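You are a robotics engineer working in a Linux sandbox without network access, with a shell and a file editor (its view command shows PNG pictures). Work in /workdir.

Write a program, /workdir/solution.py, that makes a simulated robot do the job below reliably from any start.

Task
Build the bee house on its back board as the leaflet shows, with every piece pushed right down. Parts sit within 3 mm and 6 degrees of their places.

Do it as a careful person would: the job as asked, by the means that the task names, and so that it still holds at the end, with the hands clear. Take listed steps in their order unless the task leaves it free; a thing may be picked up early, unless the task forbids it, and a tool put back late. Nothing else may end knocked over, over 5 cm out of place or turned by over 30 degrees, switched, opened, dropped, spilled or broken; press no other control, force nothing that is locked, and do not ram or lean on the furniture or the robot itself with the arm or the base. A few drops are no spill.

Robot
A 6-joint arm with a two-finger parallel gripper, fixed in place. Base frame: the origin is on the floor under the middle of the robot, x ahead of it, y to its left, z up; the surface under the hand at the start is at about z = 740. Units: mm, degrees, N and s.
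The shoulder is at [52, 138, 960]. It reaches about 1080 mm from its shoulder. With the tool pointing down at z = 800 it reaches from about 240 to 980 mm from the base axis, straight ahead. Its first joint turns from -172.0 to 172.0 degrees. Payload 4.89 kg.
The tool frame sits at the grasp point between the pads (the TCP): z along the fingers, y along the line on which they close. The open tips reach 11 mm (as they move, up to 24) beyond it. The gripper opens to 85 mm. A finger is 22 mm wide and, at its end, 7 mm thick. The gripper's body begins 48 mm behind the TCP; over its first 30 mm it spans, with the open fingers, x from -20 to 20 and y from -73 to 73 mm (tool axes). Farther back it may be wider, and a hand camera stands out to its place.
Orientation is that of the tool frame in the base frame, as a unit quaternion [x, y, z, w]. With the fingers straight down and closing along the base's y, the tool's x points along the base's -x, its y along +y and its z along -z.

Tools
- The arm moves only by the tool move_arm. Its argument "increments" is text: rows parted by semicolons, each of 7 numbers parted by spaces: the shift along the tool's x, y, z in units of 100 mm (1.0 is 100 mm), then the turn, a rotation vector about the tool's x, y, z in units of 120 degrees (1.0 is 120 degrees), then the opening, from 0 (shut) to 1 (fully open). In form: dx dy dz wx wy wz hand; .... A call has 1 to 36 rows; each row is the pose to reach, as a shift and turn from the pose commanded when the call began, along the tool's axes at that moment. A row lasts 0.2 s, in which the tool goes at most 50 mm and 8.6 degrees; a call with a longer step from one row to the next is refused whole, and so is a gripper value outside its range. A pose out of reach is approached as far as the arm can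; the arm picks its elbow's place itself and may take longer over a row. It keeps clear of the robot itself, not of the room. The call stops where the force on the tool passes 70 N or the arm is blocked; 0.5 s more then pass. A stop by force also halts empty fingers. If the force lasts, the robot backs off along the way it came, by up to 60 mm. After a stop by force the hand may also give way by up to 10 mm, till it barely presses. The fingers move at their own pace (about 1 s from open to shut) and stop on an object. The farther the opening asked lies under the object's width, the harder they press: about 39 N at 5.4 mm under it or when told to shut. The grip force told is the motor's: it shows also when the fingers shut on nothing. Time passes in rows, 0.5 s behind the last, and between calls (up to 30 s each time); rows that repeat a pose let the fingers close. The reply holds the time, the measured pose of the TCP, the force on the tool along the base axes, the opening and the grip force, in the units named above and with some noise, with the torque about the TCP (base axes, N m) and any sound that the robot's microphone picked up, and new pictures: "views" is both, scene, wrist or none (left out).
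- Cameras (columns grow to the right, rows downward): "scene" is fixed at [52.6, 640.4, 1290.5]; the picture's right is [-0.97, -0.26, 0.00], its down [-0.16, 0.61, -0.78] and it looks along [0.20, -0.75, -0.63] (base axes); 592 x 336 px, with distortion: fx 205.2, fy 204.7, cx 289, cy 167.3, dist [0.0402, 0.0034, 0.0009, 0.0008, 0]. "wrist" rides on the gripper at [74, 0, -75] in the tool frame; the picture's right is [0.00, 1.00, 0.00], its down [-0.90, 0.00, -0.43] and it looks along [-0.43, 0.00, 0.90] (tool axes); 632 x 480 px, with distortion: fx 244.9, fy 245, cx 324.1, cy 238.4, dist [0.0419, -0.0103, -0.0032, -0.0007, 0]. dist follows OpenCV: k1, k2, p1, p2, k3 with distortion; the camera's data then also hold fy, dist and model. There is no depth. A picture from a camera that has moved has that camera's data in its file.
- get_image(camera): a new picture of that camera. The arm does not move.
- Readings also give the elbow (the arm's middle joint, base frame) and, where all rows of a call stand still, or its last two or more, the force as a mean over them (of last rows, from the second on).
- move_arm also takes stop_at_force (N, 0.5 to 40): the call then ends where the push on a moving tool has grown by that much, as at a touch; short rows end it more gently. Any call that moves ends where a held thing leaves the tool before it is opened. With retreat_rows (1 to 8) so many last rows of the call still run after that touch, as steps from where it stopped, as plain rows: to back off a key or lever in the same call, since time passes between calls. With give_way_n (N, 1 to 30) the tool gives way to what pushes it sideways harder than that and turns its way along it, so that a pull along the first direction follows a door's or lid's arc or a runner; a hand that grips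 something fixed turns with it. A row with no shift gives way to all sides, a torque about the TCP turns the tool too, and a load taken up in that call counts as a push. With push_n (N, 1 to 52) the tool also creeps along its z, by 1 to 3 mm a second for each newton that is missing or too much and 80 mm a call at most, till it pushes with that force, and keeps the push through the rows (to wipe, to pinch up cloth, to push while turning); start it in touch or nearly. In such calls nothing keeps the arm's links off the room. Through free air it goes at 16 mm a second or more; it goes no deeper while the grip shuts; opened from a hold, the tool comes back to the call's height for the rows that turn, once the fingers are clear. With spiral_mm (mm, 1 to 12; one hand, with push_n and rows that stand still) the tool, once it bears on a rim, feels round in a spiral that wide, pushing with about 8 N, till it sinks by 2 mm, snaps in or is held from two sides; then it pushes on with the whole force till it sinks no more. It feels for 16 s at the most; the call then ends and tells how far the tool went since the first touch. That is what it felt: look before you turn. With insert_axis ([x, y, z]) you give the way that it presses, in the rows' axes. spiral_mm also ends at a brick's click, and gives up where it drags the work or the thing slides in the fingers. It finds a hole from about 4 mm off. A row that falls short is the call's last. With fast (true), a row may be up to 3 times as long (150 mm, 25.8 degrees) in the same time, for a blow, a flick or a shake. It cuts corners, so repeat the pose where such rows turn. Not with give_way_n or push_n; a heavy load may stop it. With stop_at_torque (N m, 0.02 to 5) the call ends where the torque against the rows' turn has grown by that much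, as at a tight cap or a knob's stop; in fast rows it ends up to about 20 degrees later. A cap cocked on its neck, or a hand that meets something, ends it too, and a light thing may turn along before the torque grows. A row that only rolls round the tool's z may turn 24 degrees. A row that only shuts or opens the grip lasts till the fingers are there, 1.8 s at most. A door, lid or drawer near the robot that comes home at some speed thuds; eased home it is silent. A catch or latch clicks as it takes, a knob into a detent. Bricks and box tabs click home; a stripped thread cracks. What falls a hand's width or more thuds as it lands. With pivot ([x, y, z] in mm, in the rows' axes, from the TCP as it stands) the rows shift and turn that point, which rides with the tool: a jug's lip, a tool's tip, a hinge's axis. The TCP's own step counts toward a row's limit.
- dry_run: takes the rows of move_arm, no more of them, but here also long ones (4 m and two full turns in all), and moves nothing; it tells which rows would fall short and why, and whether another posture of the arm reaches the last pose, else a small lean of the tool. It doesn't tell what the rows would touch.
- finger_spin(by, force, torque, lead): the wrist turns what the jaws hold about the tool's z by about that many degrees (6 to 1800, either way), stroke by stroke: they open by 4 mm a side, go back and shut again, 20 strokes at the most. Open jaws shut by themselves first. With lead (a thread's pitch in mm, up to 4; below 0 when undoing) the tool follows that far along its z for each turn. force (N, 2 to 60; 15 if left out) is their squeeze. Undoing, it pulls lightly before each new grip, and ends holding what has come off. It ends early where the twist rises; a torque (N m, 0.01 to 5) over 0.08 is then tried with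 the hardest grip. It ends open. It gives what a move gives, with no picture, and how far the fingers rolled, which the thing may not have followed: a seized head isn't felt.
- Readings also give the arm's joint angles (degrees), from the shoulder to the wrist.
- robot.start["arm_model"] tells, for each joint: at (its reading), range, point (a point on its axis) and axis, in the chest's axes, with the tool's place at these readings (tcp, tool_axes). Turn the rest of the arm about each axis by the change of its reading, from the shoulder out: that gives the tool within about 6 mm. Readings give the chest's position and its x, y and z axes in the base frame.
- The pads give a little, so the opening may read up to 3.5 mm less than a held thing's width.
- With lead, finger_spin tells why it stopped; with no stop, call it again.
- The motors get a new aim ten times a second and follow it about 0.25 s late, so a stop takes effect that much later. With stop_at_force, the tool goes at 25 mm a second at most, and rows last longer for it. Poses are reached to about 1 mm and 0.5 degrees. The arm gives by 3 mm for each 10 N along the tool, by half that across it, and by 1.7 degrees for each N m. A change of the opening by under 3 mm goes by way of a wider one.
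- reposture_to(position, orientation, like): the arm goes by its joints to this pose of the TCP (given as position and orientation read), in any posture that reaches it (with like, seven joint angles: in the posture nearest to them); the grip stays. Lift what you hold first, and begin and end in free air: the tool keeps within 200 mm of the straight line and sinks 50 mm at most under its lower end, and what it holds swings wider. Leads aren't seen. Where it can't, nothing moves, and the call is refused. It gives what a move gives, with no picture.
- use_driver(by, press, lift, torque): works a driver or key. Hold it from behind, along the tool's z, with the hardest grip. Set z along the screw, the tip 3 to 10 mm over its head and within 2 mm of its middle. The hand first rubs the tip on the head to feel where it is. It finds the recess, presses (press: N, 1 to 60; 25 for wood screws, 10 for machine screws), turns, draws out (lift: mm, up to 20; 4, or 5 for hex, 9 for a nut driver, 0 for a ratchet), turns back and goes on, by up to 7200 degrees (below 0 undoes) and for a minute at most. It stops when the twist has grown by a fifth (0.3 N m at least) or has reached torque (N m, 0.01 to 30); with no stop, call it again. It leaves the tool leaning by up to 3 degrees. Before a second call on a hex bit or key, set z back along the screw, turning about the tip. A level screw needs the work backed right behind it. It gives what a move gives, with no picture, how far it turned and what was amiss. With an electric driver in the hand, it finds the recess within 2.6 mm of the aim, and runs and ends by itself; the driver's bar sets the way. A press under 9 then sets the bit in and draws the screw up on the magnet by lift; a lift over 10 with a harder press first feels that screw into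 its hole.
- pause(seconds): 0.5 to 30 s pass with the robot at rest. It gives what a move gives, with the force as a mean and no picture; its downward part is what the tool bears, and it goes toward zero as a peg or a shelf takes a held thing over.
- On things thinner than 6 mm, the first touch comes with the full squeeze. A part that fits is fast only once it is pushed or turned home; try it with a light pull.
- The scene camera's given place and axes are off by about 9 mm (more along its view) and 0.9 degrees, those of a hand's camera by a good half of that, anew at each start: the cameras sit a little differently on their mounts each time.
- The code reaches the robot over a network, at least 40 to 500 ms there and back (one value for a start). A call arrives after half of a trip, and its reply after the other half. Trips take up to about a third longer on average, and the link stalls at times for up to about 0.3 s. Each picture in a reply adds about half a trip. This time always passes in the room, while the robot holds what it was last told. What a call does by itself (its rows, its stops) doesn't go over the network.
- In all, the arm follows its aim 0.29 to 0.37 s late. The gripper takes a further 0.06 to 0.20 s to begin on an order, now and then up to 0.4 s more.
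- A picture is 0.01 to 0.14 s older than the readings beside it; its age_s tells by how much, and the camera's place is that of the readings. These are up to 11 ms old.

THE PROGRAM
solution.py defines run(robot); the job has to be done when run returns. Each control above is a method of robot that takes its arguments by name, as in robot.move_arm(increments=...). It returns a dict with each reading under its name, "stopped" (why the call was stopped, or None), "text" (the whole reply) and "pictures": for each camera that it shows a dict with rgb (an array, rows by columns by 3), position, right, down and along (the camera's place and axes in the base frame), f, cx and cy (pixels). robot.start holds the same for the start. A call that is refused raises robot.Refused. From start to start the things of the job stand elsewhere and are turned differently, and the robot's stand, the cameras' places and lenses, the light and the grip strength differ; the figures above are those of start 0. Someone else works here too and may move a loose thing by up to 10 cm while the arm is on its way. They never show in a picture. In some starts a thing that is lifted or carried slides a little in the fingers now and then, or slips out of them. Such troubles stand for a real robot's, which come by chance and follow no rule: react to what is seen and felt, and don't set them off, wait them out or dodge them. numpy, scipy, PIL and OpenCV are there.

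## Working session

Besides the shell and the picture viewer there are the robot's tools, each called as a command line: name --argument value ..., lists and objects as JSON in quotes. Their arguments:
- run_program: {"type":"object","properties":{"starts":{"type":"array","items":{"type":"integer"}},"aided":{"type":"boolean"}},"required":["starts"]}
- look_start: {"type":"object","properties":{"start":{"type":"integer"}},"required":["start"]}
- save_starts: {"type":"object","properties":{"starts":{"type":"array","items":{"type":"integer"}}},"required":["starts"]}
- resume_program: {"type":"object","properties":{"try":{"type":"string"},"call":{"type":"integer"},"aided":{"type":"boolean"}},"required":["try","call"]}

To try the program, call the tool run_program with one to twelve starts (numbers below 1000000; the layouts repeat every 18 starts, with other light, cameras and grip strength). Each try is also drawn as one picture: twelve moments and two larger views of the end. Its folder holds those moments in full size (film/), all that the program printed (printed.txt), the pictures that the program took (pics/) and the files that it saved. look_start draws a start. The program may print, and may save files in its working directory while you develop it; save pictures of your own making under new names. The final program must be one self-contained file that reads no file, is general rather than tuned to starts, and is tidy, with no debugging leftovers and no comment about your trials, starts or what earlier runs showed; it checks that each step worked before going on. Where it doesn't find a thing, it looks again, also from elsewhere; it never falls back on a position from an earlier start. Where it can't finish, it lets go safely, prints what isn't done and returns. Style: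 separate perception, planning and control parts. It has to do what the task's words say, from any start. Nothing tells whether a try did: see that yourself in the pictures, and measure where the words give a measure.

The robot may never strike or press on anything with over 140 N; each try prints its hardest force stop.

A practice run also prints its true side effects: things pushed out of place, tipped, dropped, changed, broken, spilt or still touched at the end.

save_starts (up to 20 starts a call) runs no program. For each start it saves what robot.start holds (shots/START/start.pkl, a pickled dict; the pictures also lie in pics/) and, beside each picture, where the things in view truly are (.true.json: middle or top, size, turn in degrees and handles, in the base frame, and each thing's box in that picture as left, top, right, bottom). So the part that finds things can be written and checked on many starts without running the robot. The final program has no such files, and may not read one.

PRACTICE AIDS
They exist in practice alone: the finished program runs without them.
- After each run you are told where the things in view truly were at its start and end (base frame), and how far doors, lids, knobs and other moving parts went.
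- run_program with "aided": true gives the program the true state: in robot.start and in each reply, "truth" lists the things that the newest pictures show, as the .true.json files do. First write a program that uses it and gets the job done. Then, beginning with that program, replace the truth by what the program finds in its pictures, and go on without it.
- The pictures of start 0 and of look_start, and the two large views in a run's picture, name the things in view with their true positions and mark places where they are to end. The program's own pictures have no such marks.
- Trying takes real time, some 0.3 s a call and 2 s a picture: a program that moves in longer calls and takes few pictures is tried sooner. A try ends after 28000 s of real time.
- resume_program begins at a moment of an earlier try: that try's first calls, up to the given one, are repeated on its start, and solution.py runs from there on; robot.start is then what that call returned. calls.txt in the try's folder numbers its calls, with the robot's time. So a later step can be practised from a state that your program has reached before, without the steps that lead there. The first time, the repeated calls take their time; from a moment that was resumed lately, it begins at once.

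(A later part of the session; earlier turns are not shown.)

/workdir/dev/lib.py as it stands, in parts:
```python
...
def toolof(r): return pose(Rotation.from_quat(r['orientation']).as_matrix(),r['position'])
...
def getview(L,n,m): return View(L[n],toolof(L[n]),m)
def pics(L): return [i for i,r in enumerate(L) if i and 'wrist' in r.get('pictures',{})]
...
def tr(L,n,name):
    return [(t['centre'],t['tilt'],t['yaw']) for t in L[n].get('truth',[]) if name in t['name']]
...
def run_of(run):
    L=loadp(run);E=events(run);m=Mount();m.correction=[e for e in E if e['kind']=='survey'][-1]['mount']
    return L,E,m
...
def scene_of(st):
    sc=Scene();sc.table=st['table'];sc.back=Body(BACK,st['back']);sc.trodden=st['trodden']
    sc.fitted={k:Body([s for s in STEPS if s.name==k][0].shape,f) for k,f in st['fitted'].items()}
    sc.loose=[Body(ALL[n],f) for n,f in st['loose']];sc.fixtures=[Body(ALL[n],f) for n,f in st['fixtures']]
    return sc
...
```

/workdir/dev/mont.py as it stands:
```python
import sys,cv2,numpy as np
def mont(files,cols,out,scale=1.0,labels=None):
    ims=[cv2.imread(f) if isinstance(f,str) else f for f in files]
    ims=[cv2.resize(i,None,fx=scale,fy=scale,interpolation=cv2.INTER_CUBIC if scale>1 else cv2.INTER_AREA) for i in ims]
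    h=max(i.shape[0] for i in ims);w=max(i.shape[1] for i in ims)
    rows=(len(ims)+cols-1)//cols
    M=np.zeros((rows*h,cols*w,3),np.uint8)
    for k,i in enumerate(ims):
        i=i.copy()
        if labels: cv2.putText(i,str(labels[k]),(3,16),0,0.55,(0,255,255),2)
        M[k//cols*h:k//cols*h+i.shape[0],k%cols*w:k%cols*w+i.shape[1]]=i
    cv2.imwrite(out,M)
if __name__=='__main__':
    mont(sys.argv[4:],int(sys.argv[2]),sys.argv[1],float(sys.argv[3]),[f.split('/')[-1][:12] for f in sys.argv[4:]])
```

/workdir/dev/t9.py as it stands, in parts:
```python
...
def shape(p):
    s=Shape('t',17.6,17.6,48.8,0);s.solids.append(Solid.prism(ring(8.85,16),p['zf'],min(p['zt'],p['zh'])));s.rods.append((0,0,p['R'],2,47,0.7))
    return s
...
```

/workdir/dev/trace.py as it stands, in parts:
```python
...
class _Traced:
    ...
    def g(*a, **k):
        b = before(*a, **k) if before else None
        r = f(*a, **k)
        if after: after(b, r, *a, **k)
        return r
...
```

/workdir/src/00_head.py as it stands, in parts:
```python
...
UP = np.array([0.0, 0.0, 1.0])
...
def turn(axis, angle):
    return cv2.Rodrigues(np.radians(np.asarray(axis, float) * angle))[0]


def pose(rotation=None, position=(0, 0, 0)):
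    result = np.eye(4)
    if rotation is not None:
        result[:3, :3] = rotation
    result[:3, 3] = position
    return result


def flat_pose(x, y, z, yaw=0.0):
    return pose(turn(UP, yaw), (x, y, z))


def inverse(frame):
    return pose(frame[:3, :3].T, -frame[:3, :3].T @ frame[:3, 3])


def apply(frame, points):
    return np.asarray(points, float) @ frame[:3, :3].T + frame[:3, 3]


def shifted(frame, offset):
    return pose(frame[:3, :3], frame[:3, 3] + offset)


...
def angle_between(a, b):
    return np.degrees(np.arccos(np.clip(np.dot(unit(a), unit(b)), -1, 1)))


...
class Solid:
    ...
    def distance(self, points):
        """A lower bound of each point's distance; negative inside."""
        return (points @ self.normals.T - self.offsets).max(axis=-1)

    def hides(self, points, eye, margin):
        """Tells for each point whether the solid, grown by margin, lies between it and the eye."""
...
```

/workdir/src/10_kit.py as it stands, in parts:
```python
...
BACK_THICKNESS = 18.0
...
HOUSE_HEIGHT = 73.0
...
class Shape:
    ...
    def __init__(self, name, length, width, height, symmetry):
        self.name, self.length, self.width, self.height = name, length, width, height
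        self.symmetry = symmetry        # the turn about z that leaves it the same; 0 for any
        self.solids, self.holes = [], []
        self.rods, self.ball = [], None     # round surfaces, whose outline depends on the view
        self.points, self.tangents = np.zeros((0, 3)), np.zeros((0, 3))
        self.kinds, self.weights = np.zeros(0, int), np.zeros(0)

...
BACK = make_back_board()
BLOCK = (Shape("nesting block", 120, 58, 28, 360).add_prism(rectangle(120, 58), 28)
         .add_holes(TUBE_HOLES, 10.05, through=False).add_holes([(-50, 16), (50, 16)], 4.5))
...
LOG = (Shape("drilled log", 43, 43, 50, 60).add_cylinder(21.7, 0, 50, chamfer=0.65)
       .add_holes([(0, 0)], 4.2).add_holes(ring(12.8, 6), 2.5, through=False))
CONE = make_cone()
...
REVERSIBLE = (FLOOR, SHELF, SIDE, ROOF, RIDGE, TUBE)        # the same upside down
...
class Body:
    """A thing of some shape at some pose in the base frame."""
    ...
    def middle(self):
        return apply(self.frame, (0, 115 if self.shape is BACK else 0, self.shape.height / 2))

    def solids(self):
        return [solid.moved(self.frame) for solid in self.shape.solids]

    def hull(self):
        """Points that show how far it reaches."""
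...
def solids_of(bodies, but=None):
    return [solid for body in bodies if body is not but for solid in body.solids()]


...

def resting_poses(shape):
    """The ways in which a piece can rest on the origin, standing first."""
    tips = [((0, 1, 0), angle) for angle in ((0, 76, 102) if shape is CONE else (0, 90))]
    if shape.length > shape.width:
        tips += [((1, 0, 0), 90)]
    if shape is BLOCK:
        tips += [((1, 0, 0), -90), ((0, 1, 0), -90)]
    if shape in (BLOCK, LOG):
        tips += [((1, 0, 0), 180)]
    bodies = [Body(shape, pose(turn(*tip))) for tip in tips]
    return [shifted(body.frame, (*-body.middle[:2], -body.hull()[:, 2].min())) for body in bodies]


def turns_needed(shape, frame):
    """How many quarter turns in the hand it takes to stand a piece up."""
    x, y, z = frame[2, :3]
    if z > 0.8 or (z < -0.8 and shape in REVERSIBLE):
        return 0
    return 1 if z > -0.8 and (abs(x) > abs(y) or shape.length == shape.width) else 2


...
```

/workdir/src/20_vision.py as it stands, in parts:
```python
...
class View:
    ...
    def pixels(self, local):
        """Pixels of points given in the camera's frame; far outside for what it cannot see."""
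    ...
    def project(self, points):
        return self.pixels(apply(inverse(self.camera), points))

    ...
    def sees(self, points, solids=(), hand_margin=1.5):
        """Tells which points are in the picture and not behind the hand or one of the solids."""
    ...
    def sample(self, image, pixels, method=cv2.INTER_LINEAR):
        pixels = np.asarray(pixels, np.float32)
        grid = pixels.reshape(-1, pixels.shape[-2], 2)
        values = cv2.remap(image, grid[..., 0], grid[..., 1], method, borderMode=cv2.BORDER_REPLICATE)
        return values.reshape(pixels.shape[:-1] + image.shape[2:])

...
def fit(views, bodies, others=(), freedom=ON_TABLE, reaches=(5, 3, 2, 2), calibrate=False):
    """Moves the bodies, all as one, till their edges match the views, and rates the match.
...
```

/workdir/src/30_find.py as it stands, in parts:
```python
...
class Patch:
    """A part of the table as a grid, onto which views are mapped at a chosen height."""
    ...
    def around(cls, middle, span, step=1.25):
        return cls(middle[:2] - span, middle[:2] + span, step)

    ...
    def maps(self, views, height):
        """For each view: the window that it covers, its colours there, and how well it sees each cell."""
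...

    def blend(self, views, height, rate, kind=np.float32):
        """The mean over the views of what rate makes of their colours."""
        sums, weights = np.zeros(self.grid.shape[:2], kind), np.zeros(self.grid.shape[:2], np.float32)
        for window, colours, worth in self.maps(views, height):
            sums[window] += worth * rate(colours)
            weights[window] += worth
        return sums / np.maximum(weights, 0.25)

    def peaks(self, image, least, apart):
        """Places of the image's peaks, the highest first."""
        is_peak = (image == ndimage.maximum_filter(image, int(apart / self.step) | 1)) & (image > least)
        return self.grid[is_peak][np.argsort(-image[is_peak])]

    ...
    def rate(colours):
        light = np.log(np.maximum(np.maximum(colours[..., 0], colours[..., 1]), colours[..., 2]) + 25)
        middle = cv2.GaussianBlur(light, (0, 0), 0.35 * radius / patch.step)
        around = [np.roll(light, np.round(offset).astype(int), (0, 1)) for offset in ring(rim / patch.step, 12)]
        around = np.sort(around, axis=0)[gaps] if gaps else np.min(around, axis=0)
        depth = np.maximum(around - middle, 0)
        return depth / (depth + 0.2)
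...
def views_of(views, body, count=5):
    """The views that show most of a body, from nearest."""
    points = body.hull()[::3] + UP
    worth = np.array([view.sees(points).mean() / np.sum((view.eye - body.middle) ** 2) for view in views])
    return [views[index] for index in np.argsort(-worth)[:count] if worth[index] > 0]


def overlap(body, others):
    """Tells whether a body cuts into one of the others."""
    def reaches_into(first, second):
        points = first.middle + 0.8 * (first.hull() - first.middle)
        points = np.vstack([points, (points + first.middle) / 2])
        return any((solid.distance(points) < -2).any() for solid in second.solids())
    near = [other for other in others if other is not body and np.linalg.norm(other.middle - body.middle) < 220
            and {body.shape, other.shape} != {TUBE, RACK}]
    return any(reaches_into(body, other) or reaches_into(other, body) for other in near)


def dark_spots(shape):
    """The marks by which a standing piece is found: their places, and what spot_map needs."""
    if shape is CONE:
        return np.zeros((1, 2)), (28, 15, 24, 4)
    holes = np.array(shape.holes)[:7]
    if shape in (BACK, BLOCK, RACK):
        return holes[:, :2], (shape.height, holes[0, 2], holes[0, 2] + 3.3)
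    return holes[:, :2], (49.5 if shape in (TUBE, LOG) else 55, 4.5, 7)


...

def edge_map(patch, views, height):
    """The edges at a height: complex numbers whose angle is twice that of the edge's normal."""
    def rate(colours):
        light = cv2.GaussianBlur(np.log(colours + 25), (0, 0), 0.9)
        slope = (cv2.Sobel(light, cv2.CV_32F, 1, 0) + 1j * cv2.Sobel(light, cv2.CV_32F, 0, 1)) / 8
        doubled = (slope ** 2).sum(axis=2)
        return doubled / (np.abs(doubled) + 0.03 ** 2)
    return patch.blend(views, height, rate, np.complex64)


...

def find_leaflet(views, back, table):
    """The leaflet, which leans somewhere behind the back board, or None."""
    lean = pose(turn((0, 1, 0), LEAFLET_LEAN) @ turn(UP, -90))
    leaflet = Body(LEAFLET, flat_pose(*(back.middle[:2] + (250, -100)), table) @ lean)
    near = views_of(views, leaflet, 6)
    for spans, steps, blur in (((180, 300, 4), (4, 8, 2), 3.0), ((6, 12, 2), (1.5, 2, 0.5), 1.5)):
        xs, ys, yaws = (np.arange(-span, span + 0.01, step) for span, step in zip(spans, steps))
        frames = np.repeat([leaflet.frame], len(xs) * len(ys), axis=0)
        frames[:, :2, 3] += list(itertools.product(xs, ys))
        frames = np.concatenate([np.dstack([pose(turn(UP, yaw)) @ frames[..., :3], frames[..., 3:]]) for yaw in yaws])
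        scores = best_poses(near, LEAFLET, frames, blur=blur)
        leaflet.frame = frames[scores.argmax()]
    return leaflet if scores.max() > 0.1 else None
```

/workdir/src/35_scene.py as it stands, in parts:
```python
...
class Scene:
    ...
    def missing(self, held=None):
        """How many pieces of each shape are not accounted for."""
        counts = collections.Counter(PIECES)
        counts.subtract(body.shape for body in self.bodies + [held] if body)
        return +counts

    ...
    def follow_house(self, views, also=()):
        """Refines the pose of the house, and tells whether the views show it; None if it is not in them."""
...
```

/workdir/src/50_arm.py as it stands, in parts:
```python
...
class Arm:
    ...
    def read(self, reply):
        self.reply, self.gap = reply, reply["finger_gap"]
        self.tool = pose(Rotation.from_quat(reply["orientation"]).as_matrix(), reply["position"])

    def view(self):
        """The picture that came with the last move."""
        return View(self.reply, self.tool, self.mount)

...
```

View /workdir/dev/a.png

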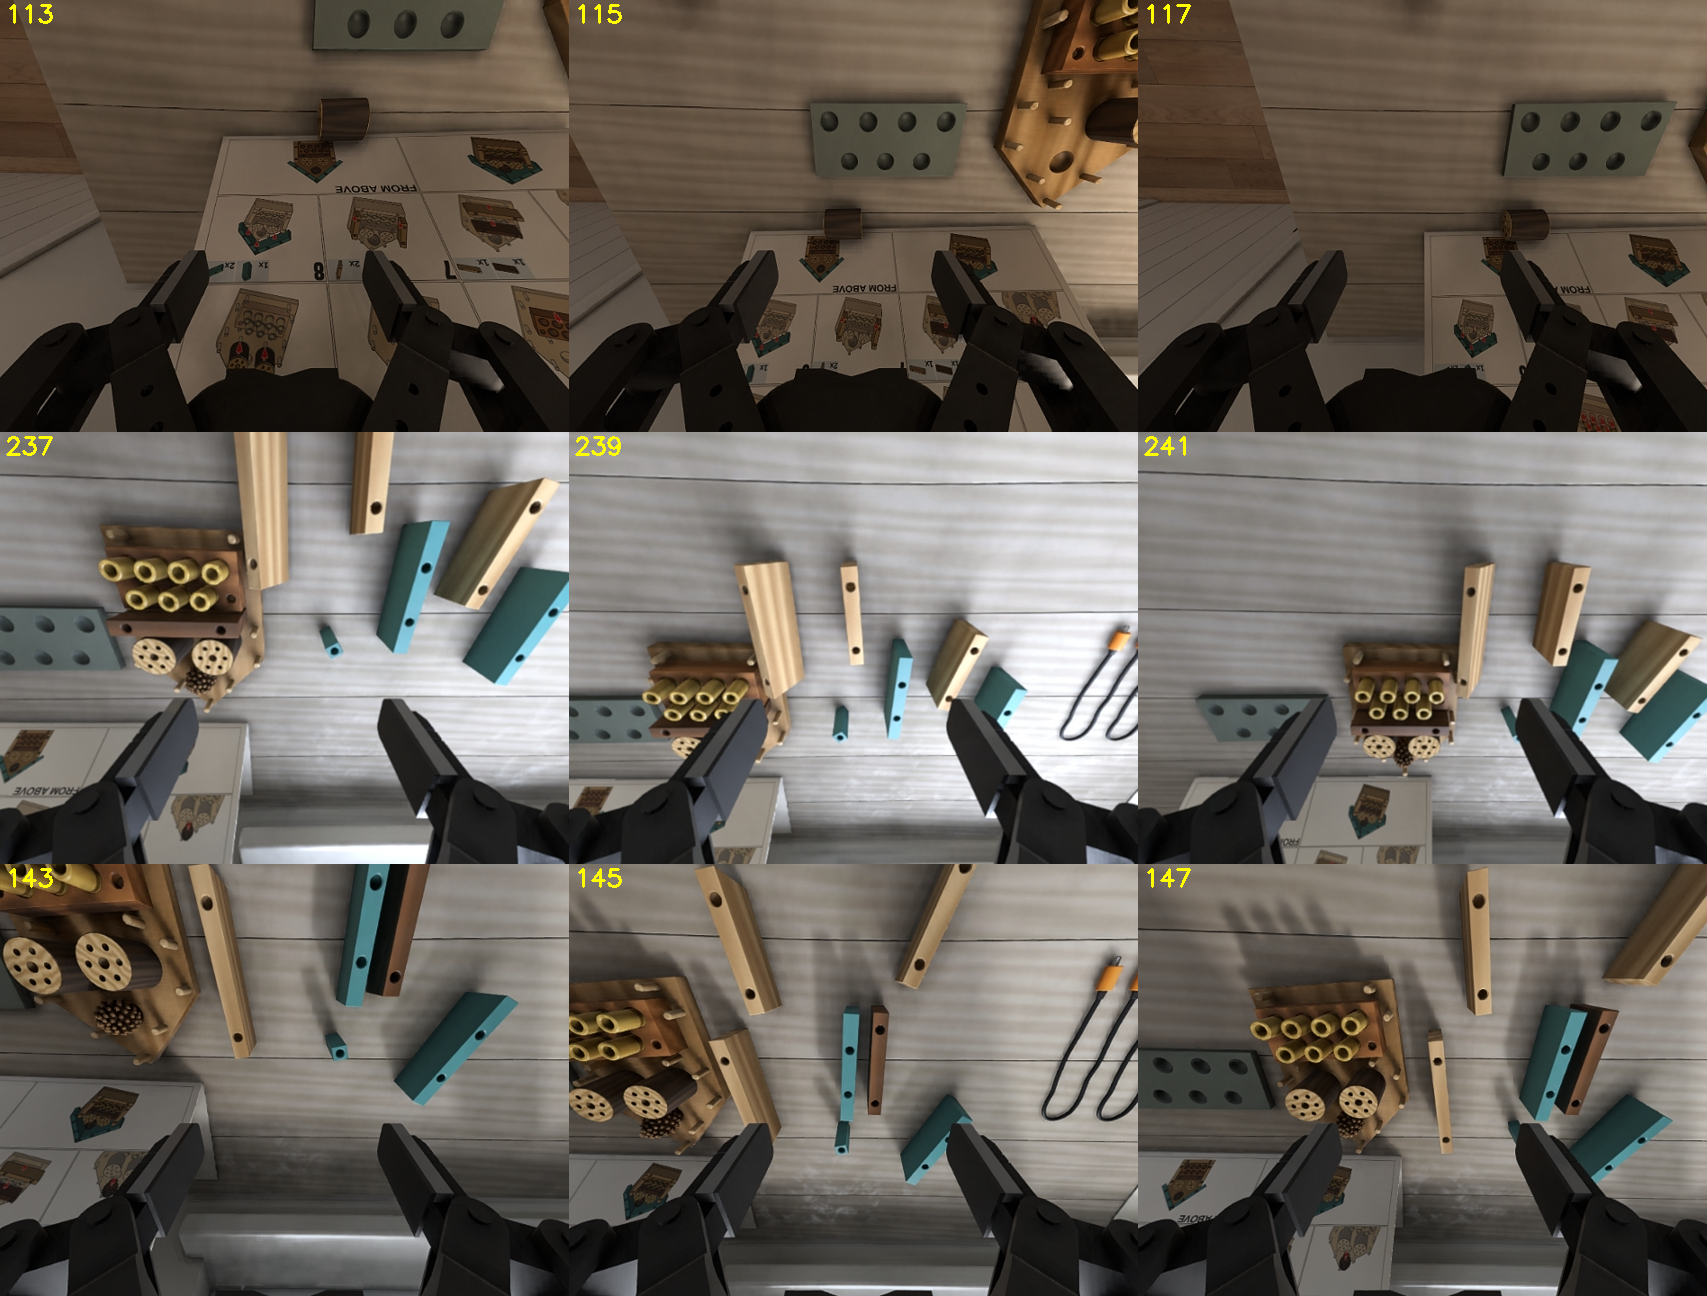

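```bash
cd /workdir && cat > dev/t18.py <<'E'
exec(open('/workdir/dev/lib.py').read())
def samples(views,body,others):
    pts=body.middle+0.6*(body.hull()-body.middle);out=[]
    S=solids_of(others,body)
    for v in views:
        s=v.sees(pts,S)
        if s.sum()>5:
            c=np.log(v.sample(v.smooth,v.project(pts[s])[None])[0]+8);out.append(c)
    return out
def chroma(c): return np.c_[c[:,0]-c[:,1],c[:,1]-c[:,2],c.mean(1)]
for run in sys.argv[1:]:
    L,E,m=run_of('runs/'+run)
    e=[e for e in E if e['kind']=='survey'][0];sc=scene_of(e['scene'])
    V=[getview(L,i,m) for i in pics(L) if i<=e['n']]
    print(run,'image median',chroma(np.array([np.log(np.median(v.smooth.reshape(-1,3),0)+8) for v in V])).mean(0),chroma(np.array([np.log(np.median(v.smooth.reshape(-1,3),0)+8) for v in V])).std(0))
    seen=set()
    for b in sc.loose+[sc.back]:
        if b.shape in seen: continue
        seen.add(b.shape)
        S=samples(views_of(V,b,6),b,sc.bodies)
        med=np.array([np.median(chroma(s),0) for s in S])
        print('  %-14s'%b.shape.name,med.mean(0),'sd views',med.std(0),'within',np.mean([1.48*np.median(np.abs(chroma(s)-np.median(chroma(s),0)),0) for s in S],0))
E
python3 dev/t18.py 011_start48 011_start49 011_start52 010_start42 011_start57
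```

```text
011_start48 image median [0.18 0.24 4.49] [0.04 0.03 0.26]
  floor board    [0.36 0.5  4.35] sd views [0.06 0.06 0.35] within [0.04 0.06 0.32]
  roof board     [-0.21  0.14  4.52] sd views [0.05 0.07 0.59] within [0.08 0.03 0.19]
  shelf board    [0.3  0.38 3.83] sd views [0.05 0.02 0.4 ] within [0.06 0.05 0.25]
  nesting block  [0.48 0.47 4.13] sd views [0.02 0.04 0.26] within [0.07 0.08 0.56]
  side board     [0.36 0.52 4.19] sd views [0.07 0.07 0.46] within [0.05 0.07 0.24]
  drilled log    [0.28 0.41 4.25] sd views [0.01 0.01 0.16] within [0.03 0.08 0.37]
  pine cone      [0.41 0.35 3.11] sd views [0.02 0.03 0.15] within [0.09 0.08 0.46]
  bamboo tube    [0.3  0.73 4.08] sd views [0.   0.04 0.06] within [0.02 0.08 0.33]
  ridge post     [-0.29  0.13  4.18] sd views [0.07 0.02 0.04] within [0.04 0.03 0.45]
  back board     [0.31 0.48 4.75] sd views [0.01 0.03 0.05] within [0.03 0.05 0.17]
011_start49 image median [0.06 0.08 4.79] [0.04 0.03 0.2 ]
  roof board     [-0.41 -0.03  4.72] sd views [0.04 0.04 0.41] within [0.03 0.02 0.18]
  shelf board    [0.27 0.22 4.25] sd views [0.07 0.09 0.53] within [0.02 0.03 0.12]
  side board     [0.1  0.23 4.86] sd views [0.02 0.06 0.38] within [0.05 0.05 0.26]
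  drilled log    [0.17 0.28 4.46] sd views [0.   0.01 0.12] within [0.02 0.06 0.39]
  pine cone      [0.25 0.28 3.65] sd views [0.01 0.03 0.16] within [0.05 0.06 0.35]
  bamboo tube    [0.18 0.52 4.47] sd views [0.01 0.03 0.21] within [0.02 0.05 0.18]
  ridge post     [-0.4  -0.01  4.42] sd views [0.02 0.02 0.02] within [0.04 0.03 0.13]
  back board     [0.18 0.28 4.97] sd views [0.01 0.02 0.05] within [0.03 0.04 0.16]
011_start52 image median [0.08 0.12 4.54] [0.03 0.03 0.22]
  floor board    [0.24 0.35 4.42] sd views [0.04 0.04 0.41] within [0.05 0.06 0.2 ]
  roof board     [-0.42  0.01  4.33] sd views [0.05 0.04 0.4 ] within [0.04 0.01 0.12]
  shelf board    [0.2  0.21 4.01] sd views [0.11 0.07 0.44] within [0.05 0.05 0.17]
  nesting block  [0.36 0.33 3.87] sd views [0.01 0.03 0.15] within [0.04 0.05 0.5 ]
  side board     [0.2  0.32 4.61] sd views [0.02 0.03 0.39] within [0.02 0.03 0.12]
  drilled log    [0.19 0.29 4.14] sd views [0.01 0.03 0.39] within [0.03 0.08 0.34]
  pine cone      [0.29 0.3  3.28] sd views [0.02 0.04 0.19] within [0.06 0.06 0.44]
  bamboo tube    [0.2  0.6  4.41] sd views [0.01 0.05 0.29] within [0.03 0.06 0.24]
  ridge post     [-0.41  0.01  4.15] sd views [0.02 0.02 0.12] within [0.05 0.02 0.11]
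  back board     [0.26 0.39 4.62] sd views [0.   0.   0.03] within [0.03 0.03 0.24]
010_start42 image median [0.11 0.17 4.81] [0.04 0.03 0.16]
  floor board    [0.23 0.36 4.66] sd views [0.02 0.01 0.35] within [0.04 0.04 0.19]
  roof board     [-0.38  0.07  4.46] sd views [0.06 0.02 0.22] within [0.05 0.02 0.11]
  shelf board    [0.3  0.3  4.46] sd views [0.02 0.03 0.32] within [0.03 0.04 0.11]
  nesting block  [0.38 0.4  4.37] sd views [0.02 0.06 0.06] within [0.03 0.06 0.4 ]
  side board     [0.29 0.45 4.53] sd views [0.06 0.06 0.36] within [0.05 0.05 0.21]
  drilled log    [0.2  0.35 4.45] sd views [0.   0.02 0.4 ] within [0.02 0.07 0.33]
  pine cone      [0.32 0.41 3.7 ] sd views [0.01 0.   0.06] within [0.06 0.08 0.34]
  bamboo tube    [0.22 0.64 4.19] sd views [0.03 0.05 0.11] within [0.02 0.07 0.28]
  ridge post     [-0.4   0.03  4.28] sd views [0.01 0.01 0.04] within [0.03 0.01 0.07]
  back board     [0.26 0.43 4.82] sd views [0.   0.   0.03] within [0.03 0.03 0.25]
011_start57 image median [0.1  0.11 4.99] [0.04 0.04 0.12]
  floor board    [0.25 0.33 4.74] sd views [0.04 0.05 0.19] within [0.04 0.05 0.16]
  roof board     [-0.38  0.01  4.63] sd views [0.02 0.05 0.25] within [0.03 0.03 0.17]
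  shelf board    [0.32 0.26 4.24] sd views [0.03 0.05 0.25] within [0.02 0.03 0.15]
  nesting block  [0.37 0.35 4.58] sd views [0.01 0.02 0.09] within [0.04 0.06 0.44]
  side board     [0.2  0.28 4.9 ] sd views [0.05 0.06 0.26] within [0.04 0.04 0.11]
  drilled log    [0.15 0.24 5.16] sd views [0.01 0.01 0.11] within [0.03 0.05 0.28]
  pine cone      [0.29 0.29 3.96] sd views [0.02 0.03 0.21] within [0.06 0.05 0.37]
  bamboo tube    [0.16 0.49 5.01] sd views [0.01 0.02 0.16] within [0.04 0.06 0.29]
  ridge post     [-0.38  0.03  4.4 ] sd views [0.01 0.01 0.08] within [0.02 0.01 0.1 ]
  back board     [0.21 0.3  5.08] sd views [0.01 0.03 0.02] within [0.03 0.05 0.16]
```

```bash
cd /workdir && cp -r src dev/src_bak4 && python3 - <<'E'
p='src/30_find.py';s=open(p).read()
old=s[s.index('    def blend(self'):s.index('    def peaks(self')]
s=s.replace(old,'''    def blend(self, views, height, rate):
        """The mean over the views of what rate makes of their colours, with its channels first."""
        sums = np.zeros_like(rate(np.zeros(self.grid.shape[:2] + (3,), np.float32)))
        weights = np.zeros(self.grid.shape[:2], np.float32)
        for window, colours, worth in self.maps(views, height):
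            sums[(..., *window)] += worth * rate(colours)
            weights[window] += worth
        return sums / np.maximum(weights, 0.25)

''')
old=s[s.index('def overlap(body'):s.index('def dark_spots')]
s=s.replace(old,'''def separation(body, others):
    """Roughly the least distance from a body to the others; negative where it cuts into one."""
    def outside_holes(points, owner):
        holes = np.reshape(owner.shape.holes, (-1, 1, 3))
        away = np.linalg.norm(apply(inverse(owner.frame), points)[:, :2] - holes[..., :2], axis=2)
        return points[(away > holes[..., 2] + 1).all(axis=0)]

    def reach(first, second):
        points = np.vstack([first.hull(), outside_holes((first.hull() + first.middle) / 2, first)])
        points = outside_holes(points, second)
        return min(solid.distance(points).min(initial=np.inf) for solid in second.solids())

    near = [other for other in others if other is not body
            and np.linalg.norm(other.middle - body.middle) < body.shape.radius + other.shape.radius + 15]
    return min((min(reach(body, other), reach(other, body)) for other in near), default=np.inf)


def overlap(body, others):
    return separation(body, others) < -4.5


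''')
old=s[s.index('def edge_map('):s.index('def find_leaflet')]
s=s.replace(old,'''class Outlines:
    """The edges that views show over a patch, level by level, for matching things as seen from above."""

    WAYS = 12

    def __init__(self, patch, views, table):
        self.patch, self.views, self.table = patch, views, table
        self.rise = max(2.5 * patch.step, 5)
        self.layer = functools.lru_cache(maxsize=None)(self.make_layer)

    def make_layer(self, level):
        """For each way that an edge can run, how clearly (up to 100) there is one in each cell of a level."""
        def slopes(colours):
            light = cv2.GaussianBlur(np.log(colours + 25), (0, 0), 0.6)
            right, down = (cv2.Sobel(light, cv2.CV_32F, *way, scale=1 / 8) for way in ((1, 0), (0, 1)))
            return np.moveaxis(down - np.complex64(1j) * right, 2, 0)

        doubled = (self.patch.blend(self.views, self.table + level * self.rise, slopes) ** 2).sum(axis=0)
        edges = doubled / (np.abs(doubled) + THR ** 2)
        edges -= HP * ndimage.gaussian_filter(edges, 3)
        return np.array([(60 * edges * np.exp(-2j * np.pi * way / self.WAYS)).real.astype(np.int8)
                         for way in range(self.WAYS)])

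    @staticmethod
    def template(bodies):
        """Points on the edges that bodies show from above, and the ways that they run, spread by their weight."""
        eye, parts = np.array([3.0, 2.0, 5000.0]), []
        for body in bodies:
            points, tangents, weights, _ = body.shape.edges(apply(inverse(body.frame), eye))
            parts.append(np.c_[apply(body.frame, points), tangents @ body.frame[:3, :3].T, weights])
        edges = np.vstack(parts)
        edges = edges[(np.abs(edges[:, 5]) < 0.8) & (edges[:, 2] > edges[:, 2].min() + 3)]
        for solid in solids_of(bodies):
            edges = edges[~solid.hides(edges[:, :3], eye, -0.5)]
        shares = np.cumsum(edges[:, 6])
        edges = edges[np.searchsorted(shares, np.linspace(0, shares[-1], 50 * min(len(bodies), 4), endpoint=False))]
        return edges[:, :3], np.degrees(np.arctan2(edges[:, 4], edges[:, 3]))

    def guesses(self, bodies, period, highest=0, count=40):
        """Motions that may bring bodies, modelled on the origin, to where the views show them.

        They turn about the vertical and lift by up to highest. Each comes after its score, the best first.
        """
        step, (rows, columns) = self.patch.step, self.patch.grid.shape[:2]
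        points, ways = self.template(bodies)
        own, lifts = np.round(points[:, 2] / self.rise).astype(int), np.arange(1 + int(highest / self.rise))
        levels = np.unique(own[:, None] + lifts)
        places = (points[:, 0] + 1j * points[:, 1]) / step
        margin, size = int(np.abs(places).max() + 2) * columns, len(lifts) * rows * columns
        stack = np.stack([self.layer(level) for level in levels], axis=1).reshape(self.WAYS, -1)
        stack = np.pad(stack, ((0, 0), (margin, margin)))
        best, best_yaw = np.zeros(size, np.int16), np.zeros(size, np.float32)
        for yaw in np.arange(0, period, min(100 / np.abs(places).max(), 8)):
            cells = np.round(places * np.exp(1j * np.radians(yaw)))
            starts = margin + (np.searchsorted(levels, own) * rows + cells.imag) * columns + cells.real
            score = np.zeros(size, np.int16)
            for way, start in zip(np.round((ways + yaw) * self.WAYS / 180).astype(int), starts.astype(int)):
                score += stack[way % self.WAYS, start:start + size]
            best_yaw[score > best] = yaw
            np.maximum(best, score, out=best)
        volume = best.reshape(len(lifts), rows, columns)
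        peaks = np.flatnonzero((volume == ndimage.maximum_filter(volume, (3, 5, 5))) & (volume > 5 * len(points)))
        peaks = peaks[np.argsort(-best[peaks])[:count]]
        return [(best[peak] / len(points), flat_pose(*self.patch.grid[row, column], self.table + lift * self.rise, yaw))
                for peak, yaw, lift, row, column in zip(peaks, best_yaw[peaks], *np.unravel_index(peaks, volume.shape))]

THR=0.06;HP=1.0


''')
open(p,'w').write(s)
p='src/10_kit.py';s=open(p).read()
s=s.replace('''        self.symmetry = symmetry        # the turn''','''        self.radius = np.linalg.norm((length, width, height)) / 2
        self.symmetry = symmetry        # the turn''')
old=s[s.index('def resting_poses'):s.index('def turns_needed')]
s=s.replace(old,'''def grounded(shape, rotations):
    """Poses with these rotations that put a piece's middle over the origin and its lowest point on it."""
    bodies = [Body(shape, pose(rotation)) for rotation in rotations]
    return [shifted(body.frame, (*-body.middle[:2], -body.hull()[:, 2].min())) for body in bodies]


def resting_poses(shape):
    """The ways in which a piece can rest on a table, standing first."""
    tips = [((0, 1, 0), angle) for angle in ((0, 76, 102) if shape is CONE else (0, 90))]
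    if shape.length > shape.width:
        tips += [((1, 0, 0), 90)]
    if shape is BLOCK:
        tips += [((1, 0, 0), -90), ((0, 1, 0), -90)]
    if shape in (BLOCK, LOG):
        tips += [((1, 0, 0), 180)]
    return grounded(shape, [turn(*tip) for tip in tips])


def leaning_poses(shape):
    """A spread of the ways in which a piece can lean on other things."""
    reversible = shape in REVERSIBLE
    if shape.length > shape.width:
        pitches, axis = range(0 if reversible else -24, 37 if reversible else 25, 6), (1, 0, 0)
        rolls = range(0, 180 if reversible else 360, 15)
    else:
        pitches, axis = range(0, 91 if reversible else 181, 15), UP
        rolls = range(0, shape.symmetry or 1, 30)
    return grounded(shape, [turn((0, 1, 0), pitch) @ turn(axis, roll) for pitch in pitches for roll in rolls])


''')
open(p,'w').write(s)
E
cat > dev/cases.py <<'E'
CASES=[('010_start43',86,'tube'),('010_start39',227,'ridge'),('010_start42',27,'block'),('011_start49',None,'floor'),('011_start48',None,'log'),('011_start50',None,'ridge')]
def case(run,n,name):
    L,E,m=run_of('runs/'+run)
    S=[e for e in E if e['kind']=='search' and (e['n']==n or n is None and any(name in k.name for k in scene_of(e['scene']).missing()))]
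    e=S[0];sc=scene_of(e['scene'])
    P=[i for i in pics(L) if i>e['n']][:7]
    V=[getview(L,i,m) for i in P if toolof(L[i])[2,3]>900][:6]
    T=[t for i in P for t in tr(L,i,name) if t[1]>3]
    T=T[-1] if T else ([818.6,30.3,762.3],90,0)
    return sc,V,e['place'],T
E
cat > dev/t14.py <<'E'
exec(open('/workdir/dev/lib.py').read());exec(open('/workdir/dev/cases.py').read())
def find_leaning(views, out, shape, known):
    t0=time.time()
    G=[(s, m @ rest) for rest in leaning_poses(shape) for s, m in out.guesses([Body(shape, rest)], 360, HOUSE_HEIGHT+3, 20)]
    G.sort(key=lambda g:-g[0]);t1=time.time();res=[];tried=[]
    for k,(s,f) in enumerate(G):
        body=Body(shape,f)
        if not -6.5<separation(body,known)<10: continue
        near=views_of(views,body,6)
        fit(near,[body],known,np.diag([10.,10,10,10,10,10]),reaches=(6,4,3,2,2))
        res.append((s,body,len(res),k))
        if len(res)>=150: break
    print('time %.0f %.0f'%(t1-t0,time.time()-t1),len(G),k)
    return sorted(res,key=lambda o:-o[1].evidence*(o[1].quality-0.45))
for c in CASES:
    sc,V,place,T=case(*c)
    shape=list(sc.missing())[0]
    print(c,T,len(V),sc.follow_house(V))
    for HP,THR in ((1,0.06),(0.7,0.04)):
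        out=Outlines(Patch.around(place,200,max(2.0,shape.length/40)),V,sc.table)
        R=find_leaning(V,out,shape,sc.bodies)
        for s,b,k,kk in R[:4]: print('  %.0f rank %d (%d) q %.2f ev %.0f'%(s,k,kk,b.quality,b.evidence),b.middle-T[0],round(angle_between(b.frame[:3,2],UP)),'sep %.1f'%separation(b,sc.bodies),flush=True)
E
python3 dev/t14.py
```

```text
('010_start43', 86, 'tube') ([673.0, 310.0, 794.0], 90, -138.0) 6 True
time 5 4 140 139
  45 rank 4 (10) q 0.93 ev 165 [-20.56  -4.55  -4.97] 2 sep -0.7
  30 rank 42 (121) q 0.54 ev 100 [-31.02  -1.3  -10.21] 71 sep -2.9
  32 rank 26 (92) q 0.50 ev 115 [-30.6    5.95   7.39] 82 sep -0.2
  31 rank 38 (117) q 0.64 ev 21 [-26.69 -82.95 -37.43] 88 sep -8.8
time 4 4 140 139
  48 rank 6 (14) q 0.96 ev 166 [-20.52  -4.55  -5.  ] 1 sep -0.7
  34 rank 33 (113) q 0.50 ev 46 [-30.07 -77.88 -19.85] 90 sep -13.1
  35 rank 26 (93) q 0.48 ev 51 [-30.57 -77.93 -14.9 ] 91 sep -10.8
  46 rank 12 (36) q 0.47 ev 78 [-17.46 -41.01 -32.8 ] 17 sep -1.6
('010_start39', 227, 'ridge') ([668.0, 260.0, 781.0], 76, 98.0) 6 True
time 10 14 420 419
  28 rank 128 (416) q 0.89 ev 177 [0.54 0.71 0.42] 75 sep -0.5
  35 rank 75 (275) q 0.87 ev 177 [0.53 0.7  0.51] 75 sep -0.5
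  30 rank 121 (402) q 0.87 ev 177 [0.54 0.7  0.44] 75 sep -0.5
  43 rank 38 (122) q 0.74 ev 163 [-105.2   -24.45    4.41] 2 sep -4.1
time 10 15 420 419
  33 rank 104 (385) q 0.89 ev 177 [0.54 0.71 0.42] 75 sep -0.5
  42 rank 54 (207) q 0.87 ev 177 [0.53 0.7  0.51] 75 sep -0.5
  34 rank 103 (380) q 0.87 ev 177 [0.54 0.7  0.44] 75 sep -0.5
  36 rank 89 (340) q 0.86 ev 177 [0.53 0.73 0.44] 75 sep -0.5
('010_start42', 27, 'block') ([664.0, -133.0, 783.0], 12, -95.0) 6 False
time 52 27 4320 474
  42 rank 1 (2) q 0.90 ev 1704 [-0.11  0.89  0.72] 12 sep -5.4
  41 rank 2 (4) q 0.90 ev 1704 [-0.11  0.89  0.72] 12 sep -5.4
  40 rank 6 (8) q 0.90 ev 1704 [-0.11  0.89  0.71] 12 sep -5.4
  40 rank 7 (9) q 0.90 ev 1704 [-0.11  0.89  0.71] 12 sep -5.4
time 43 29 4320 474
  45 rank 1 (2) q 0.90 ev 1704 [-0.11  0.89  0.72] 12 sep -5.4
  44 rank 2 (4) q 0.90 ev 1704 [-0.11  0.89  0.72] 12 sep -5.4
  40 rank 13 (21) q 0.90 ev 1704 [-0.12  0.89  0.7 ] 12 sep -5.4
  43 rank 5 (7) q 0.90 ev 1704 [-0.11  0.89  0.71] 12 sep -5.4
('011_start49', None, 'floor') ([818.6, 30.3, 762.3], 90, 0) 6 TrueTraceback (most recent call last):
  File "/workdir/dev/t14.py", line 20, in <module>
    out=Outlines(Patch.around(place,200,max(2.0,shape.length/40)),V,sc.table)
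                 ~~~~~~~~~~~~^^^^^^^^^^^^^^^^^^^^^^^^^^^^^^^^^^^^
  File "/workdir/src/30_find.py", line 21, in around
    return cls(middle[:2] - span, middle[:2] + span, step)
               ~~~~~~^^^^
TypeError: 'NoneType' object is not subscriptable
```

```bash
cd /workdir && python3 - <<'E'
p='src/30_find.py';s=open(p).read()
old=s[s.index('def separation(body'):s.index('def overlap(body')]
s=s.replace(old,'''def separation(body, others):
    """Roughly the least distance from a body to the others, leaving pegs aside; negative where it cuts into one."""
    def outside_sockets(points, owner):
        sockets = np.reshape([hole for hole in owner.shape.holes if hole[2] > 9], (-1, 1, 3))
        away = np.linalg.norm(apply(inverse(owner.frame), points)[:, :2] - sockets[..., :2], axis=2)
        return points[(away > sockets[..., 2] + 1).all(axis=0)]

    def reach(first, second):
        points = first.hull()
        if first.shape is BACK:
            points = points[BACK.points[:, 2] <= BACK_THICKNESS]
        points = np.vstack([points, outside_sockets(0.35 * points + 0.65 * first.middle, first)])
        points = outside_sockets(points, second)
        return min(solid.distance(points).min(initial=np.inf) for solid in second.solids())

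    near = [other for other in others if other is not body
            and np.linalg.norm(other.middle - body.middle) < body.shape.radius + other.shape.radius + 25]
    return min((min(reach(body, other), reach(other, body)) for other in near), default=np.inf)


''')
s=s.replace('''class Outlines:''','''def tints(colours):
    """What is left of colours without their brightness."""
    return np.diff(np.log(colours + 8), axis=-1)


def tint_of(views, body, others):
    """The tint that the views show where a body is."""
    points, solids = 0.6 * body.hull() + 0.4 * body.middle, solids_of(others, body)
    seen = [view.sample(view.smooth, view.project(points))[view.sees(points, solids)] for view in views]
    return np.median(tints(np.vstack(seen)), axis=0)


class Outlines:''')
s=s.replace('''    def __init__(self, patch, views, table):
        self.patch, self.views, self.table = patch, views, table
''','''    def __init__(self, patch, views, table, known=(), tint=None):
        self.patch, self.views, self.table, self.solids, self.tint = patch, views, table, solids_of(known), tint
''')
old=s[s.index('        doubled = (self.patch'):s.index('    @staticmethod\n    def template')]
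s=s.replace(old,'''        def likeness(colours):
            return np.exp(-np.sum((tints(colours) - self.tint) ** 2, axis=2) / TS ** 2)

        patch, height = self.patch, self.table + level * self.rise
        doubled = (patch.blend(self.views, height, slopes) ** 2).sum(axis=0)
        edges = doubled / (np.abs(doubled) + THR ** 2)
        edges -= HP * ndimage.gaussian_filter(edges, 3)
        layer = [(edges * np.exp(-2j * np.pi * way / self.WAYS)).real for way in range(self.WAYS)]
        layer.append(0 * layer[0] if self.tint is None else patch.blend(self.views, height, likeness))
        layer = (60 * np.array(layer)).astype(np.int8)
        points = np.dstack([patch.grid, np.full(patch.grid.shape[:2], height)])
        for solid in self.solids:
            near = np.abs(points - solid.centre).max(axis=2) < solid.radius
            near[near] = solid.distance(points[near]) < MM
            layer[:, near] = 0
        return layer

''')
s=s.replace('''        return edges[:, :3], np.degrees(np.arctan2(edges[:, 4], edges[:, 3]))
''','''        inner = edges[::TN, :3] * (0.6, 0.6, 1)
        return np.vstack([edges[:, :3], inner]), np.degrees(np.arctan2(edges[:, 4], edges[:, 3]))
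''')
s=s.replace("reshape(self.WAYS, -1)","reshape(self.WAYS + 1, -1)")
s=s.replace('''            for way, start in zip(np.round((ways + yaw) * self.WAYS / 180).astype(int), starts.astype(int)):
                score += stack[way % self.WAYS, start:start + size]
''','''            channels = np.round((ways + yaw) * self.WAYS / 180).astype(int) % self.WAYS
            for start, channel in itertools.zip_longest(starts.astype(int), channels, fillvalue=self.WAYS):
                score += stack[channel, start:start + size]
''')
s=s.replace('THR=0.06;HP=1.0','THR=0.06;HP=1.0;TS=0.15;MM=1.5;TN=3')
open(p,'w').write(s)
p='src/20_vision.py';s=open(p).read()
s=s.replace("grid = pixels.reshape(-1, pixels.shape[-2], 2)","grid = pixels.reshape(-1, pixels.shape[-2], 2)")
open(p,'w').write(s)
E
cat > dev/cases.py <<'E'
CASES=[('010_start43',86,'tube'),('010_start39',227,'ridge'),('010_start42',27,'block'),('011_start49',236,'floor'),('011_start48',112,'log'),('011_start50',178,'ridge')]
def survey_tints(L,E,m):
    e=[e for e in E if e['kind']=='survey'][-1];sc=scene_of(e['scene']);V=[getview(L,i,m) for i in pics(L) if i<=e['n']]
    T=collections.defaultdict(list)
    for b in sc.loose: T[b.shape].append(tint_of(views_of(V,b),b,sc.bodies))
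    return {k:np.mean(v,0) for k,v in T.items()}
def case(run,n,name):
    L,E,m=run_of('runs/'+run)
    e=[e for e in E if e['kind']=='search' and e['n']>=n][0];sc=scene_of(e['scene'])
    P=[i for i in pics(L) if i>e['n']][:7]
    V=[getview(L,i,m) for i in P if toolof(L[i])[2,3]>900][:6]
    T=[t for i in P for t in tr(L,i,name) if t[1]>3]
    T=T[-1] if T else ([818.6,30.3,762.3],90,0)
    sc.tints=survey_tints(L,E,m)
    return sc,V,e['place'],T
E
python3 - <<'E'
p='/workdir/dev/t14.py';s=open(p).read()
s=s.replace("<10: continue","<25: continue").replace("for HP,THR in ((1,0.06),(0.7,0.04)):","for HP,THR,TN,MM in eval(sys.argv[1]):").replace("V,sc.table)","V,sc.table,sc.bodies,sc.tints[shape])").replace("for c in CASES:","for c in [CASES[int(k)] for k in sys.argv[2:]]:")
s=s.replace("'sep %.1f'%separation(b,sc.bodies)","'sep %.1f tint %.2f'%(separation(b,sc.bodies),np.linalg.norm(tint_of(V,b,sc.bodies)-sc.tints[shape]))")
s=s.replace("        for s,b,k,kk in R[:4]","        print('  first true',min([k for s,b,k,kk in R if np.linalg.norm(b.middle-T[0])<4 and b.quality>0.6],default=None))\n        for s,b,k,kk in R[:1]+[r for r in R if np.linalg.norm(r[1].middle-T[0])>6][:2]")
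open(p,'w').write(s)
E
(python3 dev/t14.py "((1,0.06,3,1.5),(1,0.06,3,-2),(0.7,0.04,2,1.5))" 0 1 4 > dev/o1 2>&1 &  python3 dev/t14.py "((1,0.06,3,1.5),)" 3 5 2 > dev/o2 2>&1; wait); cat dev/o1 dev/o2
```

```text
('010_start43', 86, 'tube') ([673.0, 310.0, 794.0], 90, -138.0) 6 True
time 10 9 140 139
  first true 39
  30 rank 40 (62) q 0.73 ev 131 [0.83 0.08 2.43] 93 sep 0.1 tint 0.04
  22 rank 103 (138) q 0.49 ev 85 [ 198.69 -179.15    9.28] 91 sep 15.3 tint 0.29
  25 rank 64 (93) q 0.47 ev 138 [-30.3    6.55   9.53] 79 sep -3.4 tint 0.23
time 10 8 140 139
  first true 37
  34 rank 4 (18) q 0.79 ev 113 [-28.38   2.62  -3.38] 25 sep -7.8 tint 0.12
  34 rank 4 (18) q 0.79 ev 113 [-28.38   2.62  -3.38] 25 sep -7.8 tint 0.12
  33 rank 12 (28) q 0.65 ev 115 [-19.45   6.53  -4.67] 25 sep -6.0 tint 0.09
time 9 8 140 139
  first true 6
  31 rank 33 (58) q 0.73 ev 131 [0.83 0.08 2.43] 93 sep 0.1 tint 0.04
  23 rank 89 (136) q 0.69 ev 60 [ 211.67 -187.01  -24.66] 99 sep -11.5 tint 0.24
  25 rank 76 (119) q 0.57 ev 89 [ 198.88 -181.17    7.87] 90 sep 13.4 tint 0.26
('010_start39', 227, 'ridge') ([668.0, 260.0, 781.0], 76, 98.0) 6 True
time 17 8 420 270
  first true 1
  32 rank 124 (243) q 0.89 ev 177 [0.54 0.71 0.42] 75 sep -0.5 tint 0.01
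numpy/_core/fromnumeric.py:3860: RuntimeWarning: Mean of empty slice.
  return _methods._mean(a, axis=axis, dtype=dtype,
numpy/_core/_methods.py:136: RuntimeWarning: invalid value encountered in divide
  ret = um.true_divide(
  36 rank 15 (58) q 0.62 ev 97 [-161.13  181.03  -12.77] 7 sep -7.9 tint nan
  34 rank 57 (128) q 0.77 ev 19 [-228.79  170.85  -19.12] 90 sep -4.5 tint 0.41
time 17 9 420 286
  first true 1
  32 rank 134 (267) q 0.89 ev 177 [0.54 0.71 0.42] 75 sep -0.5 tint 0.01
  38 rank 7 (38) q 0.68 ev 114 [ 1.88 -1.66 -5.7 ] 88 sep -0.2 tint 0.01
  37 rank 11 (52) q 0.72 ev 66 [-157.73  182.2   -12.43] 14 sep -7.8 tint nan
time 19 8 420 224
  first true 0
  45 rank 0 (0) q 0.88 ev 178 [0.54 0.72 0.52] 75 sep -0.5 tint 0.01
  36 rank 96 (156) q 0.57 ev 151 [-0.82  6.49  5.47] 87 sep 0.1 tint 0.01
  41 rank 4 (8) q 0.51 ev 162 [-1.46  2.68 10.02] 87 sep 2.4 tint 0.01
('011_start48', 112, 'log') ([818.6, 30.3, 762.3], 90, 0) 6 True
time 22 13 520 243
  first true 22
  23 rank 39 (57) q 0.88 ev 189 [ 0.16 -0.57 -0.54] 88 sep 5.5 tint 0.16
  19 rank 140 (233) q 0.61 ev 179 [ 0.04 -0.44 10.35] 97 sep 10.5 tint 0.17
  23 rank 52 (78) q 0.56 ev 203 [-9.76 -1.36  9.37] 90 sep 19.6 tint 0.15
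time 20 13 520 248
  first true 27
  23 rank 42 (63) q 0.88 ev 189 [ 0.16 -0.57 -0.54] 88 sep 5.5 tint 0.16
  19 rank 144 (243) q 0.61 ev 179 [ 0.04 -0.44 10.35] 97 sep 10.5 tint 0.17
  23 rank 58 (87) q 0.56 ev 203 [-9.76 -1.36  9.37] 90 sep 19.6 tint 0.15
time 22 15 520 225
  first true 28
  28 rank 38 (47) q 0.88 ev 189 [ 0.16 -0.57 -0.54] 88 sep 5.5 tint 0.16
  23 rank 122 (183) q 0.60 ev 170 [-7.17  4.84  5.05] 105 sep 10.5 tint 0.17
  26 rank 55 (76) q 0.56 ev 203 [-9.76 -1.36  9.37] 90 sep 19.6 tint 0.15
('011_start49', 236, 'floor') ([655.0, 381.0, 768.0], 30, -179.0) 6 True
Traceback (most recent call last):
  File "/workdir/dev/t14.py", line 20, in <module>
    out=Outlines(Patch.around(place,200,max(2.0,shape.length/40)),V,sc.table,sc.bodies,sc.tints[shape])
                                                                                       ~~~~~~~~^^^^^^^
KeyError: <__main__.Shape object at 0x7fe860391a30>
```

```bash
cd /workdir && grep "#" runs/011_start49/trace.txt | cut -c1-260 | head -60; for s in 47 48 50 51 52 53 54 57 59 61; do grep "# survey" runs/011_start$s/trace.txt; done
```

```text
   # survey 739.63 [-2.21 -3.14 13.05] {'nesting block': 1, 'bamboo tube': 2, 'floor board': 1} ['tube rack', 'leaflet'] 0.66
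   # ===== nesting block
   # searched None missing {} new [('floor board', array([653.18, 400.01, 767.13]), 0, (0.98)), ('nesting block', array([698.21, 108.81, 753.63]), 0, (0.92)), ('bamboo tube', array([574.39, 224.22, 764.03]), 0, (0.93)), ('bamboo tube', array([638.8 , 304.7 , 7
   # ===== nesting block
   # plan nesting block [698.21 108.81 753.63] hold [ 0.    0.   26.99] lean 0.00 gap 82 to [726.68 289.77 757.63] [ 0.   68.    0.59] 1.23
   # SETBACK the bamboo tube is not where it was [574.39 224.22 764.03]
   # searched [574.39 224.22 764.03] missing {} new [] house [794.21 290.16 748.63]
   # ===== nesting block
   # plan nesting block [698.28 108.53 753.63] hold [ 0.    0.   26.99] lean 0.00 gap 82 to [726.71 289.56 757.63] [ 0.   68.    0.59] 1.23
   # SETBACK the bamboo tube is not where it was [574.36 224.37 764.03]
   # searched [574.36 224.37 764.03] missing {} new [] house [794.2  290.26 748.63]
   # ===== nesting block
   # plan nesting block [698.24 108.63 753.63] hold [ 0.    0.   26.99] lean 0.00 gap 82 to [726.71 289.63 757.63] [ 0.   68.    0.59] 1.23
   # SETBACK the bamboo tube is not where it was [574.31 224.52 764.03]
   # searched [574.31 224.52 764.03] missing {} new [] house [794.22 290.12 748.63]
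   # ===== nesting block
   # plan nesting block [698.27 108.52 753.63] hold [ 0.    0.   26.99] lean 0.00 gap 82 to [726.72 289.5  757.63] [ 0.   68.    0.59] 1.23
   # SETBACK the pine cone is not where it was [677.11 -30.21 765.13]
   # searched [677.11 -30.21 765.13] missing {} new [] house [794.24 290.75 748.63]
   # ===== nesting block
   # plan nesting block [698.25 109.16 753.63] hold [ 0.    0.   26.99] lean 0.00 gap 82 to [726.74 290.08 757.63] [ 0.   68.    0.59] 1.23
   # house q 0.62 45.75
   # took moved [-1.25  3.22  0.  ] q 0.78 miss [-0.25  0.   -0.32]
   # hold [-0.17 -1.91  0.02] [ 0.38 -0.55  0.12]
   # place [-1.24  3.31  0.  ] -0.07 carrier q 0.81 149.70
   # lowered 0.07 [0.18 0.61 0.07]
   # after True [0.07 0.   0.03] 0.74
   # ===== bamboo tube 1
   # plan bamboo tube [729.57  -4.22 764.03] hold [ 0.   0.  49.8] lean 0.00 gap 41.60 to [712.41 336.31 763.63] [ 0.  27.6  0. ] 0.02
   # took moved [-0.41  0.5   0.  ] q 0.87 miss [-0.31  0.   -0.23]
   # hold [-0.95 -1.96  1.05] [ 0.57  0.89 -0.01]
   # place [ 1.68 -3.45  0.  ] 0.04 carrier q 0.87 256.60
   # lowered -1.75 [-1.1   0.16 -1.75]
   # after True [ 1.02 -0.    0.  ] 0.61
   # ===== bamboo tube 2
   # plan bamboo tube [517.31 223.9  764.03] hold [ 0.   0.  49.8] lean 0.00 gap 41.60 to [738.74 319.26 763.63] [ 0.  27.6  0. ] 0.00
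   # took moved [-0.21  0.38  0.  ] q 0.75 miss [-0.71  0.    0.67]
   # hold [-0.34 -1.81  0.54] [ 0.02  0.43 -0.  ]
   # place [-0.19 -0.22  0.  ] -0.02 carrier q 0.84 280.80
   # lowered -0.54 [ 0.02  0.58 -0.54]
   # after True [ 0.78 -0.    0.  ] 0.74
   # ===== bamboo tube 3
   # plan bamboo tube [617.29 -91.09 764.03] hold [ 0.   0.  49.8] lean 0.00 gap 41.60 to [713.77 304.83 763.63] [ 0.   27.6   0.31] 0.31
   # took moved [0.14 0.18 0.  ] q 0.80 miss [-0.95  0.   -0.03]
   # hold [-0.4  -1.49 -0.93] [ 0.21  0.71 -0.01]
   # place [2.79 0.61 0.  ] -0.06 carrier q 0.89 236.40
   # place [-0.11  0.29  0.  ] -0.07 carrier q 0.79 181.10
   # lowered -1.25 [ 0.57  0.62 -1.25]
   # after True [ 0.33 -0.    0.  ] 0.72
   # ===== bamboo tube 4
   # plan bamboo tube [918.02  30.59 764.03] hold [ 0.   0.  49.8] lean 0.00 gap 41.60 to [742.41 291.23 763.63] [ 0.  27.6  0.3] 0.30
   # took moved [0.21 0.18 0.  ] q 0.73 miss [ 0.49  0.   -0.53]
   # hold [ 0.34 -1.1   0.19] [ 0.81  0.29 -0.  ]
   # house q 0.30 496.95
   # SETBACK the house is not where it was [797.58 290.87 748.63]
   # not shown bamboo tube [574.32 224.32 764.03] 0.50 6.40
   # searched [797.58 290.87 748.63] missing {} new [] house [794.53 290.41 748.63]
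   # ===== bamboo tube 4
   # hold [-0.35 -0.78  0.45] [-0.86  0.17 -0.  ]
   # place [-1.43  1.94  0.  ] 0.06 carrier q 0.66 225.20
   # survey 740.63 [ 6.56  4.61 -7.01] {'pine cone': 1} ['tube rack', 'leaflet'] 0.86
   # survey 740.39 [ 2.04  3.06 -4.65] {} ['tube rack', 'leaflet'] 0.82
   # survey 740.35 [ 6.6  -4.64  2.05] {} ['tube rack', 'leaflet'] 0.85
   # survey 740.48 [-3.74  1.85 -3.93] {} ['tube rack', 'leaflet'] 0.83
   # survey 740.20 [ 0.14  1.94 10.87] {} ['tube rack', 'leaflet'] 0.85
   # survey 741.05 [ 1.13  0.05 -5.04] {} ['tube rack', 'leaflet'] 0.85
   # survey 740.35 [ 0.31 -1.09  6.7 ] {} ['tube rack', 'leaflet'] 0.87
   # survey 740.17 [-0.85 -0.67 -6.44] {} ['tube rack', 'leaflet'] 0.86
   # survey 740.02 [ -1.41   6.63 -10.51] {'drilled log': 1} ['tube rack', 'leaflet'] 0.82
   # survey 740.45 [0.71 1.98 5.31] {} ['tube rack', 'leaflet'] 0.87
```

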